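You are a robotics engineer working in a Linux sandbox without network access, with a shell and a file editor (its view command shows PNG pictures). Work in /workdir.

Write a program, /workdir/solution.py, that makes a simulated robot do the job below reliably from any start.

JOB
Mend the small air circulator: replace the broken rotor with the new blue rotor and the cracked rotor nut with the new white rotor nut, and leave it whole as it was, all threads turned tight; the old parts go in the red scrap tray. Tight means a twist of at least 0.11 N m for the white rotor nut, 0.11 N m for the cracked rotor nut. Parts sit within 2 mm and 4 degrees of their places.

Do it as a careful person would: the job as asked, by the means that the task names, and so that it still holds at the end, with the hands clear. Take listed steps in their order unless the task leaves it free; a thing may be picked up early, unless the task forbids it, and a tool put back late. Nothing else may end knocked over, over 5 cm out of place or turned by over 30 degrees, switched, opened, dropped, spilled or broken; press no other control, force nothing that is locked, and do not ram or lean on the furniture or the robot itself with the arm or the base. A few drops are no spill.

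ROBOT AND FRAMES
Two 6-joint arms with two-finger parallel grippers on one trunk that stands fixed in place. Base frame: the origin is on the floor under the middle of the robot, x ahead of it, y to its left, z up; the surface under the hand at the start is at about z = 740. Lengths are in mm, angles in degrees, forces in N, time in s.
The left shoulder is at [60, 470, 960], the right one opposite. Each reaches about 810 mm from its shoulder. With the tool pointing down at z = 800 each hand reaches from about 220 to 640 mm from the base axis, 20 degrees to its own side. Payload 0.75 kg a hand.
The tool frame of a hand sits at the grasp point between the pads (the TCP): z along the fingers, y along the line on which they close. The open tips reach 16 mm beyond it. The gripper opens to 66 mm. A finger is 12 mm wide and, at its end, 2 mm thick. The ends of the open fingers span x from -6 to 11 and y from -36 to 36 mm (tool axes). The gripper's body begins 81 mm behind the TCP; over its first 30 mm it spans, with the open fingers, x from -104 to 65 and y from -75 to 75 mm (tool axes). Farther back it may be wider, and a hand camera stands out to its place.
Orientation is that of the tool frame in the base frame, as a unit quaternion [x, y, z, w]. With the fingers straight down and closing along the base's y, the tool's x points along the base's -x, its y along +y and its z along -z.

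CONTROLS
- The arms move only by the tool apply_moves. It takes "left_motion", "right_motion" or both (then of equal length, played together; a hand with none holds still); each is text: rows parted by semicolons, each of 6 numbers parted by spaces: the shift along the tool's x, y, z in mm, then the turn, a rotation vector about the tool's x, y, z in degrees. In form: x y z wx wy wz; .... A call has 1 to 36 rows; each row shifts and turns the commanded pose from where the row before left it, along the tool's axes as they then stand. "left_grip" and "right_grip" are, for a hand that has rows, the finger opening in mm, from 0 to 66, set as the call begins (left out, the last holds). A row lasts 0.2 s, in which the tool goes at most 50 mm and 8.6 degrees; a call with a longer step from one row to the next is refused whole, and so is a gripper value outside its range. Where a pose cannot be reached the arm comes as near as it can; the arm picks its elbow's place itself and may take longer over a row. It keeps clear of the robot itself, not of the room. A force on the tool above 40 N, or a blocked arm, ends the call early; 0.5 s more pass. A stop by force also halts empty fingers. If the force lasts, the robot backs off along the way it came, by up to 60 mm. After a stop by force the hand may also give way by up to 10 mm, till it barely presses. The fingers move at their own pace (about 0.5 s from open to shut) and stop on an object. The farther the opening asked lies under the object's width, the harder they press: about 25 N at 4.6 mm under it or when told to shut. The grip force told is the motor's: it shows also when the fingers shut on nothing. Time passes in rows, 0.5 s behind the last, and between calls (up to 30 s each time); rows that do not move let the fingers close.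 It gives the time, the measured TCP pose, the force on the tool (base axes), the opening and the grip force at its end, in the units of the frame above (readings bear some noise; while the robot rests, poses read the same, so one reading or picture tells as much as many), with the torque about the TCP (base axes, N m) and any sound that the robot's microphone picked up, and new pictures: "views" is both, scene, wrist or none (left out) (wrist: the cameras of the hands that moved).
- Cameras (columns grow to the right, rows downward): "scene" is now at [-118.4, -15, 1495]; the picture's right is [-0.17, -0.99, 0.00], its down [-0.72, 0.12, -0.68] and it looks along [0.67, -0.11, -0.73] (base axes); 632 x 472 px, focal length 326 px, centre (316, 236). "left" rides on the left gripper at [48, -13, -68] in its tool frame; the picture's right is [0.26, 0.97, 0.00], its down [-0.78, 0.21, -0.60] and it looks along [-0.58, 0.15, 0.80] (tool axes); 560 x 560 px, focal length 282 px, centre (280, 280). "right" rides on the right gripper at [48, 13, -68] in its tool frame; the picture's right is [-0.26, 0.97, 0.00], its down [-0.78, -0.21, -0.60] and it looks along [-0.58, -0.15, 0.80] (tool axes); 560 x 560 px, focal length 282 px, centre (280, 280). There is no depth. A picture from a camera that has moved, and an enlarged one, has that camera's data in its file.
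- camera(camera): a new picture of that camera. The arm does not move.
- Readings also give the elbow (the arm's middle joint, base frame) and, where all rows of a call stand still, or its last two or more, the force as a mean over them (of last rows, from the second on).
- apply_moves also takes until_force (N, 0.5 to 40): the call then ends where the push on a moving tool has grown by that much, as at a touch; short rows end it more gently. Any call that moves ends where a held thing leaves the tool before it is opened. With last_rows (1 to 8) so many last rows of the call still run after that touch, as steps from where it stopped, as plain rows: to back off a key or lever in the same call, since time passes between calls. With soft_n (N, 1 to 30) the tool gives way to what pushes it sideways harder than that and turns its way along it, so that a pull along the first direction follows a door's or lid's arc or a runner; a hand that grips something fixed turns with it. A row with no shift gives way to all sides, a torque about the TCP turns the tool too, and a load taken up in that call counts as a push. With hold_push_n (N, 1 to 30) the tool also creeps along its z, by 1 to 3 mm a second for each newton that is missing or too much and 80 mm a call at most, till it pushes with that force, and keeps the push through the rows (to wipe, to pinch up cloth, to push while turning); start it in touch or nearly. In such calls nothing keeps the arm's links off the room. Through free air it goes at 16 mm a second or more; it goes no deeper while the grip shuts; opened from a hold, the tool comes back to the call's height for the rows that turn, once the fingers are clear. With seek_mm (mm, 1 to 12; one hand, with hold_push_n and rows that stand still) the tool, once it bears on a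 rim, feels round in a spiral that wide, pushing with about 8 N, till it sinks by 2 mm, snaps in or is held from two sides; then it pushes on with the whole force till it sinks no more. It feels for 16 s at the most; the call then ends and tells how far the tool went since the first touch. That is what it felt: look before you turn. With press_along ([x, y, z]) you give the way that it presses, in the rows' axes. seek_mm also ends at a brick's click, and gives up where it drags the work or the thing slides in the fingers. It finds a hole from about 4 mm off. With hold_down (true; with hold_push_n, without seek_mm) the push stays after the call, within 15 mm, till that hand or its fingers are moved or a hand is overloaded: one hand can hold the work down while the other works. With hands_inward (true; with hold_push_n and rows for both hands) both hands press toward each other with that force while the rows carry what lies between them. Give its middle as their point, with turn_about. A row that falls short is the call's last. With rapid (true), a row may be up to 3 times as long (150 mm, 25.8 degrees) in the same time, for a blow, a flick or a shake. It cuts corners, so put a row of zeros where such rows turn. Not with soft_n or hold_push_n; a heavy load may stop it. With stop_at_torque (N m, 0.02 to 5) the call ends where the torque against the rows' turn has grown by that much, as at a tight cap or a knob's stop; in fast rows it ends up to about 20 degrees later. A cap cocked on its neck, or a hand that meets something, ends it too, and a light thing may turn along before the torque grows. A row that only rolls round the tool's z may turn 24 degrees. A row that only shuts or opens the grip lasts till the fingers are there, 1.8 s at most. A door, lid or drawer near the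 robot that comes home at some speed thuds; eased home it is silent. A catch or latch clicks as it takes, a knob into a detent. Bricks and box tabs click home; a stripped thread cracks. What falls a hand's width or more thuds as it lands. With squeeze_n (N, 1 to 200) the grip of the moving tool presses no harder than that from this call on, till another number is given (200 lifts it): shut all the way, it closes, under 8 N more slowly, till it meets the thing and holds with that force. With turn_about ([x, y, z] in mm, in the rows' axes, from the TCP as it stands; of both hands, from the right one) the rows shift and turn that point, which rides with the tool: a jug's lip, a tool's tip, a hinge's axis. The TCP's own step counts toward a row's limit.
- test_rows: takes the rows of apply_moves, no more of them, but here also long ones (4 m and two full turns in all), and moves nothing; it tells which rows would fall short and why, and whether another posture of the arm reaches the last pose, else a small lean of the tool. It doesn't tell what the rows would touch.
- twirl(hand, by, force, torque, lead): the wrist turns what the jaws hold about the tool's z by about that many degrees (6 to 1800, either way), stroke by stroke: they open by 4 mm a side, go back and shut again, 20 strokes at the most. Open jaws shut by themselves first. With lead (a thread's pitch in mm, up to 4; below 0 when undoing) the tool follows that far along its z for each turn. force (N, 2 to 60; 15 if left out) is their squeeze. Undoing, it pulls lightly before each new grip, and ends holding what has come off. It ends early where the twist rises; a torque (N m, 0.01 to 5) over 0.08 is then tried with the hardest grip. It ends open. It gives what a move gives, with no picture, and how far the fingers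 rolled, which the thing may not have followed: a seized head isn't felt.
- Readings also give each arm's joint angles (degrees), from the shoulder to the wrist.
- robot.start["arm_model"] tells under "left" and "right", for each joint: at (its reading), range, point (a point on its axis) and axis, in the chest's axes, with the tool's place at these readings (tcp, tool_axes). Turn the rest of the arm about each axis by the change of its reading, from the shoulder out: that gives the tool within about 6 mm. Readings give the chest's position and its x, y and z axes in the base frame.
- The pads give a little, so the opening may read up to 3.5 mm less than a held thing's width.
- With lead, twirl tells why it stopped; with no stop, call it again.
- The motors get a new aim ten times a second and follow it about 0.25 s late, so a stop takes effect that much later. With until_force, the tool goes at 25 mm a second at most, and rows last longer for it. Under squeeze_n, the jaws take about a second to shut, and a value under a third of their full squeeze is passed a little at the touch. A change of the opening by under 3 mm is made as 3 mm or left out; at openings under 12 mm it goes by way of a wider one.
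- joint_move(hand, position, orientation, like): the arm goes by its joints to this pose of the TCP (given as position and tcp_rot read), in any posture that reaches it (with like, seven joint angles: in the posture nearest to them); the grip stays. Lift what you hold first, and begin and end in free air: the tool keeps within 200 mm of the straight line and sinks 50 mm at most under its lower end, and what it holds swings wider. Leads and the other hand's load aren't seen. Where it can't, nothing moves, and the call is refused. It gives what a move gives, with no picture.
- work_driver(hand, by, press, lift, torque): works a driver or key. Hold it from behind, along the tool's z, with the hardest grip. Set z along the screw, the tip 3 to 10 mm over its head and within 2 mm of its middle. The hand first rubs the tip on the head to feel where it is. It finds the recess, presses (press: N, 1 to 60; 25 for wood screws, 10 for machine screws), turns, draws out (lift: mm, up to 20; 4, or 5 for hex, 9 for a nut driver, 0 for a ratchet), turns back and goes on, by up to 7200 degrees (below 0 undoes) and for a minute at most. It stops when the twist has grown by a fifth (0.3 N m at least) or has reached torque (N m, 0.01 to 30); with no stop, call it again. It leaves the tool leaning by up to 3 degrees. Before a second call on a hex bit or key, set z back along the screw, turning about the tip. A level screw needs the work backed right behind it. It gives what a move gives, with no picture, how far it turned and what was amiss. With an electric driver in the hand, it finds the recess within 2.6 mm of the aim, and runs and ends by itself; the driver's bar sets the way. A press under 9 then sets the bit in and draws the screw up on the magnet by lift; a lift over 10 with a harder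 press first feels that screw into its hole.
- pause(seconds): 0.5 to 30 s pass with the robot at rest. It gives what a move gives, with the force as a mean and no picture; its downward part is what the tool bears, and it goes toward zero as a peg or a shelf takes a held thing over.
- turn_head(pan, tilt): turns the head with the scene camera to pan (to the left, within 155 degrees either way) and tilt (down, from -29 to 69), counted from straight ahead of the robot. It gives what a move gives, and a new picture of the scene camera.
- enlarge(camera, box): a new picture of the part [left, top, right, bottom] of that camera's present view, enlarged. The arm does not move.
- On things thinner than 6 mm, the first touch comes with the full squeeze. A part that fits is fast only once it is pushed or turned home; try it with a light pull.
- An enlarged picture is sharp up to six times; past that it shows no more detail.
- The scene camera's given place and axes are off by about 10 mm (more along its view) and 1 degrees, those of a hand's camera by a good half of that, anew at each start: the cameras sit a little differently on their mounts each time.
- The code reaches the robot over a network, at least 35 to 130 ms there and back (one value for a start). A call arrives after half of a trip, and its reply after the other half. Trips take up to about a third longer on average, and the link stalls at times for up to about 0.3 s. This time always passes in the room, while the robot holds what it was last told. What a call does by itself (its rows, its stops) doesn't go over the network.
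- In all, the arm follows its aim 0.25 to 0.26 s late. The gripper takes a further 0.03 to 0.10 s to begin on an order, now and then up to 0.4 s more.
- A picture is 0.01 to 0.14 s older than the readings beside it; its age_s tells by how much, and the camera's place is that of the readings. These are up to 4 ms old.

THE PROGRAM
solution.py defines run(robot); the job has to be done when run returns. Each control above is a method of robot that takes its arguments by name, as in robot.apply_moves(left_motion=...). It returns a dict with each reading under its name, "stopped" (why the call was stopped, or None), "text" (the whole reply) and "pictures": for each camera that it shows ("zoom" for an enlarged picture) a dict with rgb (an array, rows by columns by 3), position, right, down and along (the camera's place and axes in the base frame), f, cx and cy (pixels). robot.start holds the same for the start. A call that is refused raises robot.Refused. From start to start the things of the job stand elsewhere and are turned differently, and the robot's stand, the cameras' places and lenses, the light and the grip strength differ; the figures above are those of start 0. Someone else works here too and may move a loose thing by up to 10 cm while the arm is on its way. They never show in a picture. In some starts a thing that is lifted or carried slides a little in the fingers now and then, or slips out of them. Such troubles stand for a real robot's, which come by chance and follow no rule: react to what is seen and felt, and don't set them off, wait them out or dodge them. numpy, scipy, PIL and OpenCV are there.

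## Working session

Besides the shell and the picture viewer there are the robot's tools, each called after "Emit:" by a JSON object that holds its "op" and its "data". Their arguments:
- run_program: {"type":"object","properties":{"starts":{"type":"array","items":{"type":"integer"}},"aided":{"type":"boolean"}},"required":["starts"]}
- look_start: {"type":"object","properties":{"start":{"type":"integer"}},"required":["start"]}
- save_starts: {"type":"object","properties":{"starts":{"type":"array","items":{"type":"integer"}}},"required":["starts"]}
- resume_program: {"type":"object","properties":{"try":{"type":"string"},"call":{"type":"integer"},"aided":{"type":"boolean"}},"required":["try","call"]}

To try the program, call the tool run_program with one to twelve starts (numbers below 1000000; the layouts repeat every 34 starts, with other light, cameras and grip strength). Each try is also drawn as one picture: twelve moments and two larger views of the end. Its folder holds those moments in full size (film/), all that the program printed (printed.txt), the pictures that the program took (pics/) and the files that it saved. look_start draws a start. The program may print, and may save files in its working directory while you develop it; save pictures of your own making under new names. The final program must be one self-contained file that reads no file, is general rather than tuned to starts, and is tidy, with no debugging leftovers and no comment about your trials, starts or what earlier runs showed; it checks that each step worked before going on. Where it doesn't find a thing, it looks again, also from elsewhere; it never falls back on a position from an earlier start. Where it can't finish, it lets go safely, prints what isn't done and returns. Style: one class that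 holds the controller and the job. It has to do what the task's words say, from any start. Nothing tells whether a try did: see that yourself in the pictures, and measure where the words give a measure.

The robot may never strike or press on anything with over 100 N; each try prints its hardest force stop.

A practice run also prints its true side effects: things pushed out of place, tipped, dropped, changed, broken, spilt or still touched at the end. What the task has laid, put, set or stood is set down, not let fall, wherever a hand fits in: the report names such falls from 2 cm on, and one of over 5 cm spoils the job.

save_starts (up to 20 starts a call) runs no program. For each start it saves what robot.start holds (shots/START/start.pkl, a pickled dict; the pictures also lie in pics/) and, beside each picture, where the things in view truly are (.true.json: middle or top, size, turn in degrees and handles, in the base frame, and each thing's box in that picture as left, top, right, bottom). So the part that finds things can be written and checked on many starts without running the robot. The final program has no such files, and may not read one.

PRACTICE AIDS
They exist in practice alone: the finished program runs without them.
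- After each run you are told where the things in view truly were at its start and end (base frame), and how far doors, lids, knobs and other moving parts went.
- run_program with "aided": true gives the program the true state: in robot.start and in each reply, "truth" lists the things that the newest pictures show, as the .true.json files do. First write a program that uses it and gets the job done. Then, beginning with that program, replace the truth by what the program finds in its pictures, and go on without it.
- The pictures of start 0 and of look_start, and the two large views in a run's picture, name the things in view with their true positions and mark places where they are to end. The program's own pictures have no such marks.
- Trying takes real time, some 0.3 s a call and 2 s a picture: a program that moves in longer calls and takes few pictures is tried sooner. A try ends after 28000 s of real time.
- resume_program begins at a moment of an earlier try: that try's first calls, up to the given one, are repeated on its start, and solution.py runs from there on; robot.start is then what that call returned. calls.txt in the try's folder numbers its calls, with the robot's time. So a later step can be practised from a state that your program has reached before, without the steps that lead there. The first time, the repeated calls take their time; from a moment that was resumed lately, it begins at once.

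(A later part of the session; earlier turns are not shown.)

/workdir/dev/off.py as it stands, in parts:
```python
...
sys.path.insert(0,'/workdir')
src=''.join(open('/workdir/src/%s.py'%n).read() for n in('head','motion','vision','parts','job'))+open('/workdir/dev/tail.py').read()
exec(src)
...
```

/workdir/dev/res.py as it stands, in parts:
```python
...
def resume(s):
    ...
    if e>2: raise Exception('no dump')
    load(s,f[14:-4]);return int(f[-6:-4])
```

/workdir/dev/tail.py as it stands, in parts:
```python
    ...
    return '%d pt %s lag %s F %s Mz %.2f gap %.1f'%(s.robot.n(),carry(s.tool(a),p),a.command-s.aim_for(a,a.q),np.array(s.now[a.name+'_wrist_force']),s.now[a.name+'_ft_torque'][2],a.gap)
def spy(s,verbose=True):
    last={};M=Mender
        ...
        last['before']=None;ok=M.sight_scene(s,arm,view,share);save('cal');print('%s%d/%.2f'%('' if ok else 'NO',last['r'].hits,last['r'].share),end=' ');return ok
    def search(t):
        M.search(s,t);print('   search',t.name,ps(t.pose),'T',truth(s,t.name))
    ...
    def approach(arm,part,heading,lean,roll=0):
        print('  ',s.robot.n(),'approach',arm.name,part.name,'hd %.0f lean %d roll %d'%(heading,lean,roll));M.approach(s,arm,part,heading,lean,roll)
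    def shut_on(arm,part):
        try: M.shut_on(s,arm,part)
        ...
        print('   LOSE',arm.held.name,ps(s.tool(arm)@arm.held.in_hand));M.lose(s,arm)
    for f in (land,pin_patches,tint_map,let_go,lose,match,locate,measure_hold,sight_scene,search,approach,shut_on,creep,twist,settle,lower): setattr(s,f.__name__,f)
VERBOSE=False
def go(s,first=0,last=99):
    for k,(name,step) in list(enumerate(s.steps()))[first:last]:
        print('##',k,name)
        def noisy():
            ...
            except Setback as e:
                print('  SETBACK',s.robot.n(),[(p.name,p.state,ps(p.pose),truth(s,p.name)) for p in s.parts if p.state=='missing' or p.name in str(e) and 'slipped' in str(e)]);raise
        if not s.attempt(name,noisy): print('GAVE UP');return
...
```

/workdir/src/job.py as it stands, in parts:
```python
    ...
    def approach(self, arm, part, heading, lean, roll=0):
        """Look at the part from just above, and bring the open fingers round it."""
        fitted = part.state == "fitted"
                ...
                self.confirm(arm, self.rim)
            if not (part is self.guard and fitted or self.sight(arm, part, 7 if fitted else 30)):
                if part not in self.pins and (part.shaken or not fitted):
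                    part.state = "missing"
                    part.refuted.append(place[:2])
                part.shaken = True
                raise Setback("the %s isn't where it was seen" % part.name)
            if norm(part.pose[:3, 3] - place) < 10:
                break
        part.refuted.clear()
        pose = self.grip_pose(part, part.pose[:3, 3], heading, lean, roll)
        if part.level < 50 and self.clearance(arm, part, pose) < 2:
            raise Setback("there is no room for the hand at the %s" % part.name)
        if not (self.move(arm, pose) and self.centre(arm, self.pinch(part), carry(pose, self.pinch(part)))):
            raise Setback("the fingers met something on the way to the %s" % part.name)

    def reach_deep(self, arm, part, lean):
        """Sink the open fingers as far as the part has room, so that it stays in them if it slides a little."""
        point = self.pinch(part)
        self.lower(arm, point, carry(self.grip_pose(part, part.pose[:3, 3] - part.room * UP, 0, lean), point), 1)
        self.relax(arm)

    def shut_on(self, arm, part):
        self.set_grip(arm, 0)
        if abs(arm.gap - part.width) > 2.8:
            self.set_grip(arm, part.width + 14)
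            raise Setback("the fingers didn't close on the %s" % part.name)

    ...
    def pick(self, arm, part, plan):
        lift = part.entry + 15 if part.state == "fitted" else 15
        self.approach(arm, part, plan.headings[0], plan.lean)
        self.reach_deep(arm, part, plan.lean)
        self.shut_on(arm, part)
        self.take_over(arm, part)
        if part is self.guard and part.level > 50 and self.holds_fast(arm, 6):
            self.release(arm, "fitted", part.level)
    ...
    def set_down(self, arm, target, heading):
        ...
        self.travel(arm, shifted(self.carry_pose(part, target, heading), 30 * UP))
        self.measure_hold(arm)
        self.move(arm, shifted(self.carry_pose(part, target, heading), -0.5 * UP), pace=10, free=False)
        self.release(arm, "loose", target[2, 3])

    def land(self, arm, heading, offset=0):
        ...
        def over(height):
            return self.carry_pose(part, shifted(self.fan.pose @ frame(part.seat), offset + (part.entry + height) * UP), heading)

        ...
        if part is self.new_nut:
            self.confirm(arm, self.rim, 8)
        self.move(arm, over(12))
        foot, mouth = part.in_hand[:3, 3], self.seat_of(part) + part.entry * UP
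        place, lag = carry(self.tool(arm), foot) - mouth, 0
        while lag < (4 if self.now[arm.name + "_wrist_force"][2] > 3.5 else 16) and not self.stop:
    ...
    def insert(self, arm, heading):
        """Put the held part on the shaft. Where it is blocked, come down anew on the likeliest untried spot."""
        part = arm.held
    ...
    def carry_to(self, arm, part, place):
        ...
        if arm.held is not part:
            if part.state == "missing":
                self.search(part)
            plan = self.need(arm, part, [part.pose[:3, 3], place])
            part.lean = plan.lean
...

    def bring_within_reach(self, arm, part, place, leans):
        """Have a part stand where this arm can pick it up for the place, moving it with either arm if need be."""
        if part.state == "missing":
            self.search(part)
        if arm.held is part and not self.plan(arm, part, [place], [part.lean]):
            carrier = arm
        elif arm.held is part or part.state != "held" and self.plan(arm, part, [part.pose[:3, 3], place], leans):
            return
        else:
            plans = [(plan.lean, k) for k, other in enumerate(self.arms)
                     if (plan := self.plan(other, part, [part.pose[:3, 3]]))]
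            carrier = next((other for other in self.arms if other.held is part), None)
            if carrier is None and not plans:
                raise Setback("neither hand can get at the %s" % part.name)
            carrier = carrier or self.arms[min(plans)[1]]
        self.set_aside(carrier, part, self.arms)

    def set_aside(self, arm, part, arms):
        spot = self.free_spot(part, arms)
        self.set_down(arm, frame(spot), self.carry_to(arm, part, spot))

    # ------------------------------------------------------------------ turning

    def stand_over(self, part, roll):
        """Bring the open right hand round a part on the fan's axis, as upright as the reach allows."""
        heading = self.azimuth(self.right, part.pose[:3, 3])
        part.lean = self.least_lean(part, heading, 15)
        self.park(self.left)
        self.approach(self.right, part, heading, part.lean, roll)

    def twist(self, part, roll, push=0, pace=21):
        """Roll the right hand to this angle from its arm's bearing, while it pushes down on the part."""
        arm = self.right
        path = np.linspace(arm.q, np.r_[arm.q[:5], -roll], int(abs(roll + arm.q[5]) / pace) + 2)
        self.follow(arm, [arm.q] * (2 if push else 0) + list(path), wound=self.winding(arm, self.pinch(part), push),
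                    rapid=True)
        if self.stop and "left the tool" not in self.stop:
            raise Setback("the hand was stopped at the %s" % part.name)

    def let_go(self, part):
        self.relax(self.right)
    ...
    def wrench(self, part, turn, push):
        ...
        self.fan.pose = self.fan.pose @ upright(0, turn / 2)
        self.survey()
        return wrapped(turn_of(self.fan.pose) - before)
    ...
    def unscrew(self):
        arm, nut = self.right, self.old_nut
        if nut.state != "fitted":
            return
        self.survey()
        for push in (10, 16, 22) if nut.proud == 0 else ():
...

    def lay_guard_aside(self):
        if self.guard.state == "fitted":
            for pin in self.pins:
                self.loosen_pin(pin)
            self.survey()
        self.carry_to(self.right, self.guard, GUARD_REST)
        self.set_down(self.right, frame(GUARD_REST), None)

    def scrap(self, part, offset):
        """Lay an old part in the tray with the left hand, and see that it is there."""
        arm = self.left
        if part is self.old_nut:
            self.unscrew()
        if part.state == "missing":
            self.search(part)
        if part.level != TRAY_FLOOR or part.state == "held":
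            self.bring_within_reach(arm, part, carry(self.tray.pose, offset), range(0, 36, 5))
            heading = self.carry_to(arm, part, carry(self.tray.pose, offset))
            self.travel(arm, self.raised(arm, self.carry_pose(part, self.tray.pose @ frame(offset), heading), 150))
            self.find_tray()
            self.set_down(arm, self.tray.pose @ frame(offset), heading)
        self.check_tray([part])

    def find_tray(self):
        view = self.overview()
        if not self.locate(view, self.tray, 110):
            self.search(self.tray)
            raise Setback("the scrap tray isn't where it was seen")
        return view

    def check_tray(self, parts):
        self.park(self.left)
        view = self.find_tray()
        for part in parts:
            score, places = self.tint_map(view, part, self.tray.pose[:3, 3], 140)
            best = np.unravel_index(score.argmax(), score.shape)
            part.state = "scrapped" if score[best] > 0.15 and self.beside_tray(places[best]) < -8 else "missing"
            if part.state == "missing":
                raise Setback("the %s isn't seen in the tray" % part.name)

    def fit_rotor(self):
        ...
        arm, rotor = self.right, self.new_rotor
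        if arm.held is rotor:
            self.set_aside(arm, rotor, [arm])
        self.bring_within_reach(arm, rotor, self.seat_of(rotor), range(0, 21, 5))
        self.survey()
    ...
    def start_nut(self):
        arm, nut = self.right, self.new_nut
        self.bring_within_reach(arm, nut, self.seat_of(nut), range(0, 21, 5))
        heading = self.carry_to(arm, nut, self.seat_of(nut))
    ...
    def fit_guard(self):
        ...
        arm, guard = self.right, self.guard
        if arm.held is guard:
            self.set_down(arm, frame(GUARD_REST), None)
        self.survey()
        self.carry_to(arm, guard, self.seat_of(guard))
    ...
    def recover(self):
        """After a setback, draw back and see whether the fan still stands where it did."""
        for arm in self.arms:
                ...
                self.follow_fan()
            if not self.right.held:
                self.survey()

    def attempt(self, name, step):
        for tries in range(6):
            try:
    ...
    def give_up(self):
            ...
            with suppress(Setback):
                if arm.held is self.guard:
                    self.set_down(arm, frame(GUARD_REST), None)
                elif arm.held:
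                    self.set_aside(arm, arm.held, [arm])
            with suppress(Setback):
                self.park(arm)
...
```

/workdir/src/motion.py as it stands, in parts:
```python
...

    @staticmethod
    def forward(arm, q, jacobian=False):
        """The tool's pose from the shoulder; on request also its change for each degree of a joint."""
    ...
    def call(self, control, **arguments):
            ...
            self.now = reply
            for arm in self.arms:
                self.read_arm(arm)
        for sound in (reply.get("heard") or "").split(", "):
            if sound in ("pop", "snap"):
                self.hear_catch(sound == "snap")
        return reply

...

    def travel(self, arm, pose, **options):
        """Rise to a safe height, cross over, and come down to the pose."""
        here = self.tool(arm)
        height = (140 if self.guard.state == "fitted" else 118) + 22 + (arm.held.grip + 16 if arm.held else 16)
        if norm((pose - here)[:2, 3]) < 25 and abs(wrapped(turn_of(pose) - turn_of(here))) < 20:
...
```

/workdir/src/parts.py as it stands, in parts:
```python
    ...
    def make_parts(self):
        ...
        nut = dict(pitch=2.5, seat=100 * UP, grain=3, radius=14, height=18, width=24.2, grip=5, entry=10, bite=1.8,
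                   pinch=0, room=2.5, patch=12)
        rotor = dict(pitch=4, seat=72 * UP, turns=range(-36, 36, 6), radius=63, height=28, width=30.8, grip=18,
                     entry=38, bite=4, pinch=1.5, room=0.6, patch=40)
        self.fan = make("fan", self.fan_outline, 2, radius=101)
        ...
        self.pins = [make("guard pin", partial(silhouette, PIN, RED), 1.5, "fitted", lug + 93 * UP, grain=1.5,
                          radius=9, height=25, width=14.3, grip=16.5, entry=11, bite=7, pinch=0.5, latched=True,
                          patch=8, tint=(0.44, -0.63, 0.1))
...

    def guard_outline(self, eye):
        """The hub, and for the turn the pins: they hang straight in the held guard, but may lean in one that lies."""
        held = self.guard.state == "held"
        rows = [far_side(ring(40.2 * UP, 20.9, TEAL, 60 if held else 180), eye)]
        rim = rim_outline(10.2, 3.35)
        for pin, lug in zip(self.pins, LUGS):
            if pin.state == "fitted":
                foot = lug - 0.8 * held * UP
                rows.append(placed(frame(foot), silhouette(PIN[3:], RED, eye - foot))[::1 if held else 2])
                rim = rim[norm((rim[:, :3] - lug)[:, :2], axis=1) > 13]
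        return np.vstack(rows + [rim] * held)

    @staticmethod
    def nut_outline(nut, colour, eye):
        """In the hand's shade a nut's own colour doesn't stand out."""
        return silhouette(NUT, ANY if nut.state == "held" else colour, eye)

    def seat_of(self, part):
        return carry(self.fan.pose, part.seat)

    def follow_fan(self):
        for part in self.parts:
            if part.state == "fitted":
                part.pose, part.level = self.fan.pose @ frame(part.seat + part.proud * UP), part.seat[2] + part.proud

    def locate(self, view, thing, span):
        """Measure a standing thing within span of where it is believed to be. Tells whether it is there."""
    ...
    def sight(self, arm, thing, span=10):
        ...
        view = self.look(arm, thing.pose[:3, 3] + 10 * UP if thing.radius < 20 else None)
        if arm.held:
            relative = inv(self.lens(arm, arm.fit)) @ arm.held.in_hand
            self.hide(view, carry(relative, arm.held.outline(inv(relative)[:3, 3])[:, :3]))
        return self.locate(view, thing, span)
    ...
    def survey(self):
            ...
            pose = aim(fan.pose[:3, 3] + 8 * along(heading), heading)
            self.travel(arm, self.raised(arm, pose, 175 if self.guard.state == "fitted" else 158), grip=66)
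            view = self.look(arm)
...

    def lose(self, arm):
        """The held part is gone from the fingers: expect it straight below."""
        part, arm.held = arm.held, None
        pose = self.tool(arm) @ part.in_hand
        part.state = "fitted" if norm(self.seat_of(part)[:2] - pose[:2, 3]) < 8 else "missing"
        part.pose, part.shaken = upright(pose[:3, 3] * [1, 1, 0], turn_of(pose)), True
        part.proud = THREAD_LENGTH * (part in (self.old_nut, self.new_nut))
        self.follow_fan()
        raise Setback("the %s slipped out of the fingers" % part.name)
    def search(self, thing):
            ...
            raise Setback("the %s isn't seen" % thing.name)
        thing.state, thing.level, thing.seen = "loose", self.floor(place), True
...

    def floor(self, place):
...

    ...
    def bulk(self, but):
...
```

```bash
cd /workdir && ls runs/085_start204/o_*guard.jpg | tr '\n' ' ' | sed 's/runs.085_start204.//g'; python3 - <<'EOF'
import pickle
d=pickle.load(open('/workdir/shots/0/start.pkl','rb'));print(d['arm_model']['right']['range'])
L=pickle.load(open('/workdir/runs/085_start204/log.pkl','rb'))
for l in L[::-1]:
    T=[t for t in l[2].get('truth',[]) if t['name'] in('guard pin','front guard')]
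    if len(T)>2: print(*T,sep='\n');break
EOF
f=($(ls runs/085_start204/o_*[0-9]_guard.jpg)); python3 mont.py 3 0.72 ${f[0]} ${f[2]} $(ls runs/085_start204/o_*rim.jpg | tail -1)
```

```text
o_528_guard.jpg o_558_guard.jpg o_561_guard.jpg o_571_held_guard.jpg o_577_held_guard.jpg o_589_guard.jpg o_612_guard.jpg o_615_guard.jpg o_627_held_guard.jpg o_649_held_guard.jpg o_674_held_guard.jpg o_700_held_guard.jpg o_725_held_guard.jpg o_750_held_guard.jpg o_776_held_guard.jpg o_802_held_guard.jpg o_830_held_guard.jpg o_841_guard.jpg [[-175.0, 175.0], [-104.0, 70.0], [0.0, 0.0], [2.0, 178.0], [-175.0, 175.0], [-105.0, 126.0], [-175.0, 175.0]]
{'name': 'front guard', 'centre': [474.0, -365.0, 819.0], 'size': [202.0, 164.0, 42.0], 'yaw': 15.0, 'tilt': 47, 'foot_top_z': [726.0, 913.0]}
{'name': 'guard pin', 'centre': [545.0, -434.0, 756.0], 'size': [17.0, 17.0, 25.0], 'yaw': -120.0, 'tilt': 81, 'foot_top_z': [745.0, 767.0]}
{'name': 'guard pin', 'centre': [534.0, -737.0, 747.0], 'size': [17.0, 17.0, 25.0], 'yaw': -1.0, 'tilt': 81, 'foot_top_z': [735.0, 759.0]}
```

View /workdir/pics/m.png

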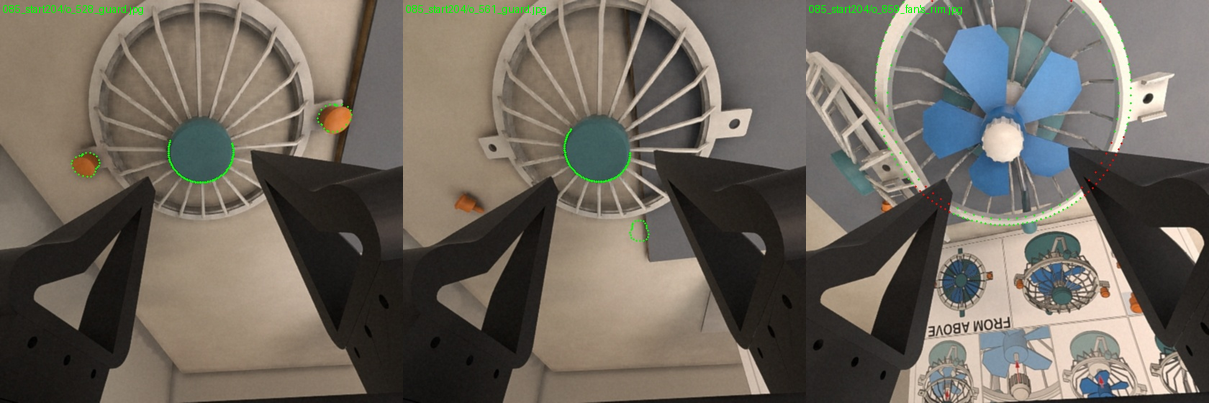

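```bash
cd /workdir && cp -r src src_v11 && cat > /tmp/e.py <<'EOF'
exec(open('/workdir/dev/sub.py').read())
# ---- head
cut('head','    heights = np.union1d','\n\ndef rotor_outline','''    rays = rows[:, :3] - eye
    passing = rows[:, None, :3] + (rays / norm(rays, axis=1)[:, None])[:, None] * np.arange(-30, 30, 0.25)[:, None]
    solid = np.interp(passing[..., 2], profile[:, 1], profile[:, 0], 0, 0)
    return rows[(norm(passing[..., :2], axis=2) > solid - 0.03).all(1)]
''')
sub('head','''                        + [[x, y, -81] for x in (-65, -85, -106) for y in (8, 25)])''',
'''                        + [[x, y, -81] for x in (-65, -85, -106) for y in (8, 25)]
                        + [[x, y, z] for x in (-50, 0, 50) for y in (0, 50) for z in (-130, -180, -230)])''',
'''def wrapped(angle):''','''def tilt_of(pose):
    return np.degrees(np.arctan2(norm(pose[:2, 2]), pose[2, 2]))


def wrapped(angle):''',
'''"""The outline of an upright turned part as seen from the eye."""''','''"""The outline of a turned part as seen from the eye."""''')
# ---- motion
sub('motion','''        height = (140 if self.guard.state == "fitted" else 118) + 22 + (arm.held.grip + 16 if arm.held else 16)''',
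'''        height = self.safe_height() + (arm.held.grip if arm.held else 0)''',
'''    def travel(self, arm, pose, **options):''','''    def safe_height(self):
        """The height at which an empty hand passes over the fan and whatever may lie on it."""
        if "fallen" in (self.guard.state, self.old_rotor.state, self.new_rotor.state):
            return 220
        return 177 if self.guard.state == "fitted" else 157

    def travel(self, arm, pose, **options):''')
# ---- parts
cut('parts','    def guard_outline','    @staticmethod\n    def nut_outline','''    def guard_outline(self, eye):
        """The hub, and for the turn the pins or bare lugs. Pins hang straight in the held guard, else they may lean."""
        held = self.guard.state == "held"
        bare = [pin.state != "fitted" for pin in self.pins]
        rows = [far_side(ring(40.2 * UP, 20.9, TEAL, 60 if held or any(bare) else 180), eye)]
        rim = rim_outline(10.2, 3.35)
        for empty, lug in zip(bare, LUGS):
            if empty:
                rows += [edge(0.92 * lug + [10 * side, 0, 10.2], 1.07 * lug + [10 * side, 0, 10.2], [side, 0, 0], WHITE, 8)
                         for side in (1, -1)]
            else:
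                foot = lug - 0.8 * held * UP
                rows.append(placed(frame(foot), silhouette(PIN[3:], RED, eye - foot))[::1 if held else 2])
                rim = rim[norm((rim[:, :3] - lug)[:, :2], axis=1) > 13]
        return np.vstack(rows + [rim] * (held or any(bare)))

''')
sub('parts','''        return carry(self.fan.pose, part.seat)
''','''        """Where a part's foot belongs: in the fan, or for a pin in the guard, wherever that stands."""
        if part in self.pins and self.guard.state == "loose":
            return carry(self.guard.pose, part.seat - self.guard.seat)
        return carry(self.fan.pose, part.seat)
''',
'''self.raised(arm, pose, 175 if self.guard.state == "fitted" else 158)''','self.raised(arm, pose, self.safe_height())',
'part.grip + 8 * np.sin(np.radians(lean))','part.grip + 8 * np.sin(np.radians(abs(lean)))',
'''        rows += [[[*part.pose[:2, 3], part.radius, part.level + part.height]] for part in self.parts
                 if part is not but and (part.state == "loose" or part.state == "fitted" == self.guard.state)]
''','''        for part in self.parts:
            if part is not but and (part.state == "loose" or part.state == "fitted" == self.guard.state):
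                radius = 72 if part is self.guard and but in self.pins and but.state == "held" else part.radius
                rows.append([[*part.pose[:2, 3], radius, part.level + part.height]])
''',
'''        return min(points[len(fingers):, 2].min() - 27, np.maximum(beside - 2, points[:, 2:] - bulk[:, 3]).min())''',
'''        rooms = np.maximum(beside - 2, points[:, 2:] - bulk[:, 3]).min(1)
        body = points[len(fingers):]
        ground = np.where(self.beside_tray(body) < 25, 27, 5)
        return min((body[:, 2] - ground).min(), rooms[len(fingers) * (part.state == "fallen"):].min())''',
'''"""How far the open hand keeps from the tray's rim and from all else at this pose."""''',
'''"""How far the open hand keeps from all else at this pose; for a fallen part, the fingers go where it lies."""''',
'''        """How far a place lies outside the tray's rim."""
        return (np.abs(carry(inv(self.tray.pose), np.r_[place[:2], 0])[:2]) - TRAY).max()''',
'''        """How far places lie outside the tray's rim."""
        return (np.abs((place[..., :2] - self.tray.pose[:2, 3]) @ self.tray.pose[:2, :2]) - TRAY).max(-1)''',
'range(-120, 121, 15)','range(-150, 151, 15)')
cut('parts','    def lose(self','    def search(','''    def lose(self, arm):
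        """The held part is gone from the fingers: expect it below them. A falling guard may throw its pins out."""
        part, arm.held = arm.held, None
        for thing in [part] + self.pins * (part is self.guard):
            thing.state, thing.pose = "fallen", frame(self.tool(arm)[:3, 3] * [1, 1, 0])
        raise Setback("the %s slipped out of the fingers" % part.name)

''')
sub('parts','''    def floor(self, place):''','''    def examine(self, part):
        """Find a fallen part, and measure how it lies."""
        try:
            self.search(part)
            place = part.pose[:3, 3] + part.height * UP
        except Setback:
            place = self.fan.pose[:3, 3] + 80 * UP
        part.state = "fallen"
        for _ in range(2):
            views, aimed = self.look_round(place, part), place
            place = self.middle_of(views, part, aimed)
            if norm(place - aimed) < 45:
                break
        tilts = range(0, 181 if part.radius < 20 else 76, 15)
        poses = [frame(place, spin(tilt * along(way))) @ frame(-part.core * UP)
                 for tilt in tilts for way in np.linspace(0, 360, int(2.5 + 23 * np.sin(np.radians(tilt))))[1:]]
        turns = part.turns[::len(part.turns) // 13 + 1]
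        scans = [[self.scan(view, part, pose, 3 * part.pitch, turns) for view in views] for pose in poses]
        scans.sort(key=lambda finds: -sum(score for score, _ in finds))
        share, pose = max((self.match_views(views, part, pose) for finds in scans[:5] for _, pose in finds),
                          key=lambda find: find[0])
        if share < 0.5:
            part.refuted.append(part.pose[:2, 3])
            raise Setback("it isn't seen how the %s lies" % part.name)
        part.pose, part.level = pose, self.floor(pose[:3, 3])
        part.refuted.clear()

    def look_round(self, place, part):
        """Views of a place from three sides, from the nearer hand."""
        arm = min(self.arms, key=lambda arm: norm(place - self.mount(arm)[:3, 3]))
        self.park(self.other(arm))
        views = []
        for turn in (-80, 0, 80):
            distance = max(110 + part.radius, self.safe_height() - place[2])
            self.travel(arm, self.outlook(arm, place, turn, 12, distance), grip=66)
            views.append(self.look(arm, place if part.radius < 20 else None))
        return views

    def middle_of(self, views, part, near):
        """The point near a place at which these views agree best on the part's tint."""
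        finds = []
        for height in range(-10 - int(0.7 * part.height), 150, 4):
            maps = [self.tint_map(view, part, np.r_[near[:2], height], 90 + part.patch) for view in views]
            score, places = np.mean([score for score, _ in maps], axis=0), maps[0][1]
            in_fan = norm((places - self.fan.pose[:3, 3])[..., :2], axis=-1) < 50
            score *= ~in_fan | (places[..., 2] > 30 + 2 * part.core)
            finds.append((score.max(), places.reshape(-1, 3)[score.argmax()]))
        return max(finds, key=lambda find: find[0])[1]

    def match_views(self, views, part, pose):
        """Fit a part's whole pose to several views. Gives the share of its outline that fits, and the pose."""
        for reach in (2.5 * part.pitch, part.pitch, part.pitch / 2):
            spread, shares = np.diag(np.square([1, 1, 1, 2, 2, 2])) * reach ** 2, []
            for view in views:
                relative = inv(view.pose) @ pose
                result = self.match(view, relative, part.outline, spread, reach * view.focal / norm(relative[:3, 3]), grain=1.3)
                pose, spread = view.pose @ result.pose, inv(inv(spread) + result.information) + 0.2 * np.eye(6)
                shares.append(result.share)
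        return np.mean(shares), pose

    def floor(self, place):''',
'''    def least_lean(self''','''    def plan_fallen(self, part):
        """The arm, lean and tool pose for a fallen part: fingers level, and as nearly along its axis as may be."""
        small, way = part.radius < 20, bearing(part.pose[2, :3])
        for lean in sorted(range(-140, 141, 5) if small else range(-30, 31, 10), key=abs):
            choices = []
            for heading in way + np.arange(0, 360, 15):
                pose = part.pose @ (aim(part.height / 2 * UP, heading, lean) @ frame(-self.pinch(part)) if small
                                    else self.grip_pose(part, 0, heading, lean))
                pose = shifted(pose, max(part.level + 2 - carry(pose, FINGER_EDGES)[..., 2].min(), 0) * UP)
                for arm in [self.right] if part is self.guard else self.arms:
                    room = self.clearance(arm, part, pose)
                    if abs(pose[2, 1]) < 0.15 and room > 3 and all(
                            self.joints_for(arm, pose @ frame(-back * UP), 10) is not None for back in (0, HOVER)):
                        roll = abs(self.joints_for(arm, pose)[5])
                        choices.append((roll / 30 + arm.side * 10 - min(room, 10), arm, lean, pose))
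            if choices:
                return min(choices, key=lambda choice: choice[0])[1:]
        raise Setback("neither hand can get at the %s" % part.name)

    def least_lean(self''',
'pinch=0, room=2.5,','pinch=0, room=2.5, core=9,','room=0.6,','room=0.6, core=12,','room=3,','room=3, core=38,',
'pinch=0.5, latched','pinch=0.5, core=17, latched',
'''        thing.state, thing.level, thing.seen = "loose", self.floor(place), True''','''        thing.state, thing.level, thing.seen = "loose", self.floor(place), True''')
# ---- job
cut('job','''            if not (part is self.guard and fitted or''','    def shut_on','''            if not (part is self.guard and fitted or self.sight(arm, part, 7 if fitted else 30)):
                if part not in self.pins and (part.shaken or not fitted):
                    part.state = "fallen" if fitted or part.refuted else "missing"
                    part.refuted.append(place[:2])
                part.shaken = True
                raise Setback("the %s isn't where it was seen" % part.name)
            if norm(part.pose[:3, 3] - place) < 10:
                break
        part.refuted.clear()
        pose = self.grip_pose(part, part.pose[:3, 3], heading, lean, roll)
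        if part.level < 50 and self.clearance(arm, part, pose) < 2:
            raise Setback("there is no room for the hand at the %s" % part.name)
        self.close_in(arm, part, pose)
        return pose

    def close_in(self, arm, part, pose):
        if not (self.move(arm, pose) and self.centre(arm, self.pinch(part), carry(pose, self.pinch(part)))):
            raise Setback("the fingers met something on the way to the %s" % part.name)

    def seize(self, arm, part, pose):
        """Sink the open fingers to this pose or till they touch, and take the part: so deep, it may slide a little."""
        self.lower(arm, self.pinch(part), carry(pose, self.pinch(part)), 1)
        self.shut_on(arm, part)
        self.take_over(arm, part)

''')
sub('job','''        self.approach(arm, part, plan.headings[0], plan.lean)
        self.reach_deep(arm, part, plan.lean)
        self.shut_on(arm, part)
        self.take_over(arm, part)
''','''        self.seize(arm, part, shifted(self.approach(arm, part, plan.headings[0], plan.lean), -part.room * UP))
''','''"""Look at the part from just above, and bring the open fingers round it."""''','''"""Look at the part from just above, and bring the open fingers round it. Gives their pose there."""''',
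'> 2.8:\n            self.set_grip','> 3.2:\n            self.set_grip',
'''        self.measure_hold(arm)
        self.move(arm, shifted(self.carry_pose(part, target, heading), -0.5 * UP), pace=10, free=False)
        self.release(arm, "loose", target[2, 3])''','''        stands = self.measure_hold(arm) and part not in self.pins
        self.move(arm, shifted(self.carry_pose(part, target, heading), -0.5 * UP), pace=10, free=False)
        self.release(arm, "loose" if stands else "fallen", target[2, 3])''',
'''            return self.carry_pose(part, shifted(self.fan.pose @ frame(part.seat), offset + (part.entry + height) * UP), heading)''',
'''            place = self.seat_of(part) + offset + (part.entry + height) * UP
            return self.carry_pose(part, frame(place, self.fan.pose[:3, :3]), heading)''',
'''            self.confirm(arm, self.rim, 8)
        self.move(arm, over(12))''','''            self.confirm(arm, self.rim, 8)
        elif part in self.pins:
            self.sight(arm, self.guard, 6)
        self.move(arm, over(12))''',
'''"""Put the held part on the shaft. Where''','''"""Put the held part into its seat. Where''',
'''            if part.state == "missing":
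                self.search(part)
            plan = self.need''','''            plan = self.need''')
cut('job','    def bring_within_reach','    # ------------------------------------------------------------------ turning','''    def bring_within_reach(self, arm, part, place, leans):
        """Have a part stand where this arm can pick it up for the place, moving it with either arm if need be."""
        if not self.plan(arm, part, [part.pose[:3, 3], place], leans):
            plans = [(plan.lean, k) for k, other in enumerate(self.arms)
                     if (plan := self.plan(other, part, [part.pose[:3, 3]]))]
            if not plans:
                raise Setback("neither hand can get at the %s" % part.name)
            self.set_aside(self.arms[min(plans)[1]], part)
            self.retrieve(part)

    def set_aside(self, arm, part):
        """Set a part down: the guard on its rest, any other where both hands reach it."""
        spot = GUARD_REST if part is self.guard else self.free_spot(part)
        heading = self.carry_to(arm, part, spot)
        self.set_down(arm, frame(spot), None if part is self.guard else heading)

    # ------------------------------------------------------------------ fallen parts

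    def retrieve(self, part):
        """Find a part that is missing. One that has fallen is stood up again; a pin goes back into the guard."""
        if part.state == "missing":
            self.search(part)
        for _ in range(4):
            if part.state == "fallen":
                self.examine(part)
                part.state = self.state_of(part)
            if part.state != "fallen":
                return
            arm = self.lift_fallen(part)
            if part in self.pins and arm is self.right and self.plan(arm, part, [self.seat_of(part)], [part.lean]):
                self.insert(arm, self.carry_to(arm, part, self.seat_of(part)))
                self.release(arm, "fitted", part.level)
                return
            if part.radius < 20:
                part.lean = np.clip(part.lean, -30, 45)
                part.in_hand = inv(self.grip_pose(part, 0, 0, part.lean))
            self.set_aside(arm, part)
            part.state = "fallen"
        raise Setback("the %s doesn't stand up" % part.name)

    def state_of(self, part):
        """What has become of a fallen part, by the pose in which it was seen."""
        place, middle = part.pose[:3, 3], carry(part.pose, part.core * UP)
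        if part in (self.old_nut, self.old_rotor) and self.beside_tray(middle) < -0.8 * part.radius and middle[2] < 30:
            return "scrapped"
        if tilt_of(part.pose) > (15 if part.radius < 20 else 3):
            return "fallen"
        if part is self.old_nut and norm((place - self.seat_of(part))[:2]) < 3:
            part.proud = np.clip(place[2] - part.seat[2], 1, THREAD_LENGTH)
            return "fitted"
        stands = abs(place[2] - part.level) < 4 and part not in self.pins
        return "loose" if stands and (part is not self.guard or norm(place - GUARD_REST) < 30) else "fallen"

    def lift_fallen(self, part):
        """Pick a part up however it lies. Gives the arm that holds it."""
        arm, part.lean, pose = self.plan_fallen(part)
        self.park(self.other(arm))
        self.travel(arm, pose @ frame(-HOVER * UP), grip=part.width + 14)
        self.close_in(arm, part, pose)
        self.seize(arm, part, pose)
        if part is self.guard and part.in_hand[1, 1] < 0:
            part.in_hand = part.in_hand @ upright(0, 180)
        self.rise(arm, max(self.safe_height() + part.radius - pose[2, 3], 20))
        return arm

    def check_pins(self):
        """See whether the guard on its rest has both pins, and put back any that fell out."""
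        arm, guard = self.right, self.guard
        for _ in range(5):
            self.travel(arm, self.outlook(arm, guard.pose[:3, 3], 0, 0, 150), grip=66)
            view = self.look(arm)
            if not self.locate(view, guard, 30):
                guard.state = "fallen"
                raise Setback("the guard isn't seen on its rest")
            for pin in self.pins:
                if self.blob_map(view, RED, self.seat_of(pin) + 20 * UP, 8, 4, 1)[0].max() > 0.1:
                    pin.state = "fitted"
                elif pin.state == "fitted":
                    pin.state, pin.pose = "fallen", guard.pose
            if all(pin.state == "fitted" for pin in self.pins):
                return
            self.retrieve(next(pin for pin in self.pins if pin.state != "fitted"))
        raise Setback("a guard pin doesn't stay in its lug")

''')
sub('job','''        if nut.state != "fitted":
            return
        self.survey()''','''        self.survey()''')
cut('job','    def lay_guard_aside','    def check_tray','''    def lay_guard_aside(self):
        if self.guard.state == "fitted":
            for pin in self.pins:
                self.loosen_pin(pin)
            self.survey()
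            self.set_aside(self.right, self.guard)
        self.retrieve(self.guard)
        self.check_pins()

    def scrap(self, part, offset):
        """Lay an old part in the tray with the left hand, and see that it is there."""
        arm = self.left
        self.retrieve(part)
        if part is self.old_nut and part.state == "fitted":
            self.unscrew()
            self.set_aside(self.right, part)
            self.retrieve(part)
        if part.state != "scrapped":
            self.bring_within_reach(arm, part, carry(self.tray.pose, offset), range(0, 36, 5))
            heading = self.carry_to(arm, part, carry(self.tray.pose, offset))
            self.travel(arm, self.raised(arm, self.carry_pose(part, self.tray.pose @ frame(offset), heading), 150))
            self.find_tray()
            self.set_down(arm, self.tray.pose @ frame(offset), heading)
            part.state = "scrapped"
        self.check_tray([part])

    def find_tray(self):
        for _ in range(2):
            view = self.overview()
            if self.locate(view, self.tray, 110):
                return view
            self.search(self.tray)
        raise Setback("the scrap tray isn't seen clearly")

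''')
sub('job','''            part.state = "scrapped" if score[best] > 0.15 and self.beside_tray(places[best]) < -8 else "missing"
            if part.state == "missing":
''','''            if score[best] < 0.15 or self.beside_tray(places[best]) > -8:
                part.state = "fallen"
''',
'''        if arm.held is rotor:
            self.set_aside(arm, rotor, [arm])
''','''        self.retrieve(rotor)
''',
'''        self.bring_within_reach(arm, nut, self.seat_of(nut)''','''        self.retrieve(nut)
        self.bring_within_reach(arm, nut, self.seat_of(nut)''',
'''        if arm.held is guard:
            self.set_down(arm, frame(GUARD_REST), None)
''','''        if guard.state != "loose" or any(pin.state != "fitted" for pin in self.pins):
            self.lay_guard_aside()
''',
'''            if not self.right.held:
                self.survey()
''','''            for arm in self.arms:
                if arm.held:
                    self.set_aside(arm, arm.held)
            if self.guard.state != "fallen":
                self.survey()
''','''"""After a setback, draw back and see whether the fan still stands where it did."""''','''"""After a setback, draw back, empty the hands and see whether the fan still stands where it did."""''',
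'''                if arm.held is self.guard:
                    self.set_down(arm, frame(GUARD_REST), None)
                elif arm.held:
                    self.set_aside(arm, arm.held, [arm])
''','''                if arm.held:
                    self.set_aside(arm, arm.held)
''','for tries in range(6)','for tries in range(8)')
sub('parts','''    def free_spot(self, part, arms):
        """A free spot on the board that these arms reach, with the fingers as upright as may be."""
        bulk = self.bulk(part)''','''    def free_spot(self, part):
        """A free spot on the board that both arms reach, with the fingers as upright as may be."""
        arms, bulk = self.arms, self.bulk(part)''')
t='/workdir/dev/tail.py'
sub(t,";M.approach(s,arm,part,heading,lean,roll)",";return M.approach(s,arm,part,heading,lean,roll)",
"    for f in (land,",'''    def look_round(place,part):
        V=M.look_round(s,place,part);T=[t for t in s.robot.log[-1][2].get('truth',[]) if t['name']==TN.get(part.name,part.name)]
        last['V']=V;last['fits']=[]
        pickle.dump(dict(views=[dict(view={k:x for k,x in vars(v).items() if k not in('image','hidden')},png=cv2.imencode('.png',np.clip(v.image*s.greys[v.camera],0,255)[...,::-1].round().astype(np.uint8))[1],hid=cv2.imencode('.png',v.hidden)[1],grey=s.greys[v.camera]) for v in V],
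            place=place,part=s.parts.index(part),truth=T,true0=s.true0,fan=s.fan.pose,states=[p.state for p in s.parts]),open('x_%03d.pkl'%s.robot.n(),'wb'))
        return V
    def match_views(views,part,pose):
        r=M.match_views(s,views,part,pose);last['fits'].append(r);return r
    def examine(part):
        last['fits']=[]
        try: M.examine(s,part)
        finally:
            if last['fits']:
                sh,P=max(last['fits'],key=lambda f:f[0]);cv2.imwrite('x_%03d.jpg'%s.robot.n(),overlay(s,last['V'],part,P))
                print('  ',s.robot.n(),'examine',part.name,'s%.2f'%sh,'mid',carry(P,part.height/2*UP),'t%.0f'%tilt_of(P),'T',[((t['centre']-s.true0).round().tolist(),t['tilt']) for t in s.robot.log[-1][2].get('truth',[]) if t['name']==TN.get(part.name,part.name)])
    def plan_fallen(part):
        a,l,P=M.plan_fallen(s,part);print('   planfallen',a.name,'rel',l,'tool tilt %.0f'%(180-tilt_of(P)),'q',s.joints_for(a,P).round(),'room %.0f'%s.clearance(a,part,P));return a,l,P
    for f in (look_round,match_views,examine,plan_fallen,land,''',
"def spy(s,",'''def overlay(s,V,part,P):
    ims=[]
    for v in V:
        im=np.clip(v.image*s.greys[v.camera],0,255)[...,::-1].astype(np.uint8).copy();R=inv(v.pose)@P
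        for u in s.project(v,carry(R,part.outline(inv(R)[:3,3])[:,:3])):
            if abs(u).max()<2000: cv2.circle(im,(int(u[0]),int(u[1])),1,(0,255,0) if s.shown(v,u) else (0,0,255),-1)
        ims.append(cv2.resize(im,(560,560),interpolation=cv2.INTER_AREA))
    return np.hstack(ims)
def spy(s,''',"if p.state=='missing' or","if 0 and p.state=='missing' or")
EOF
python3 /tmp/e.py && cat > dev/d1.py <<'EOF'
def dropper(s,plan):
    """plan: {(part name, nth carry): path length} -- open the fingers there"""
    st=dict(held=None,path=0,count={})
    def play(arm,commands,grip=None,**o):
        p=arm.held
        if p is not st['held'] and (p or not s.other(arm).held):
            st.update(held=p,path=0)
            if p: st['count'][p.name]=st['count'].get(p.name,0)+1
        key=p and (p.name,st['count'][p.name])
        if key in plan and grip is None:
            P=np.array([s.forward(arm,q)[:3,3] for q in [arm.command,*commands]]);d=st['path']+np.cumsum(norm(np.diff(P,axis=0),axis=1));st['path']=d[-1]
            if d[-1]>plan[key] and len(commands)>3:
                k=int((d<=plan.pop(key)).sum())+1;Mender.play(s,arm,commands[:k],**o)
                print('  DROP',s.robot.n(),p.name,ps(s.tool(arm)@p.in_hand))
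                Mender.play(s,arm,commands[k:k+1] or commands[-1:],grip=p.width+6);Mender.play(s,arm,[arm.command],grip=0)
        return Mender.play(s,arm,commands,grip,**o)
    s.play=play
    def recover():
        st['r']=st.get('r',0)+1;dump(s,'s0_r%d_%02d'%(st['r'],s.stepno));Mender.recover(s)
    s.recover=recover
def main(s):
    k=resume(s);rng=np.random.default_rng(int(abs(sum(s.now['left_position']))*10)+SEED)
    plan={} if k and not REDROP else {key:rng.uniform(*r) for key,r in DROPS.items()}
    print('drops',plan);dropper(s,plan);s.stepno=k
    if getattr(s,'mid',0): Mender.recover(s)
    go(s,k,LAST)
SEED=0;REDROP=False;LAST=2;VERBOSE=False
DROPS={('guard',1):(30,480)}
EOF
sed -i "s/        print('##',k,name)/        print('##',k,name);s.stepno=k/" dev/tail.py && sed -i "s/    load(s,f\[14:-4\]);/    load(s,f[14:-4]);s.mid='_r' in f[-12:];/" dev/res.py && ./mk.sh d1 && echo ok
```

```text
ok
```

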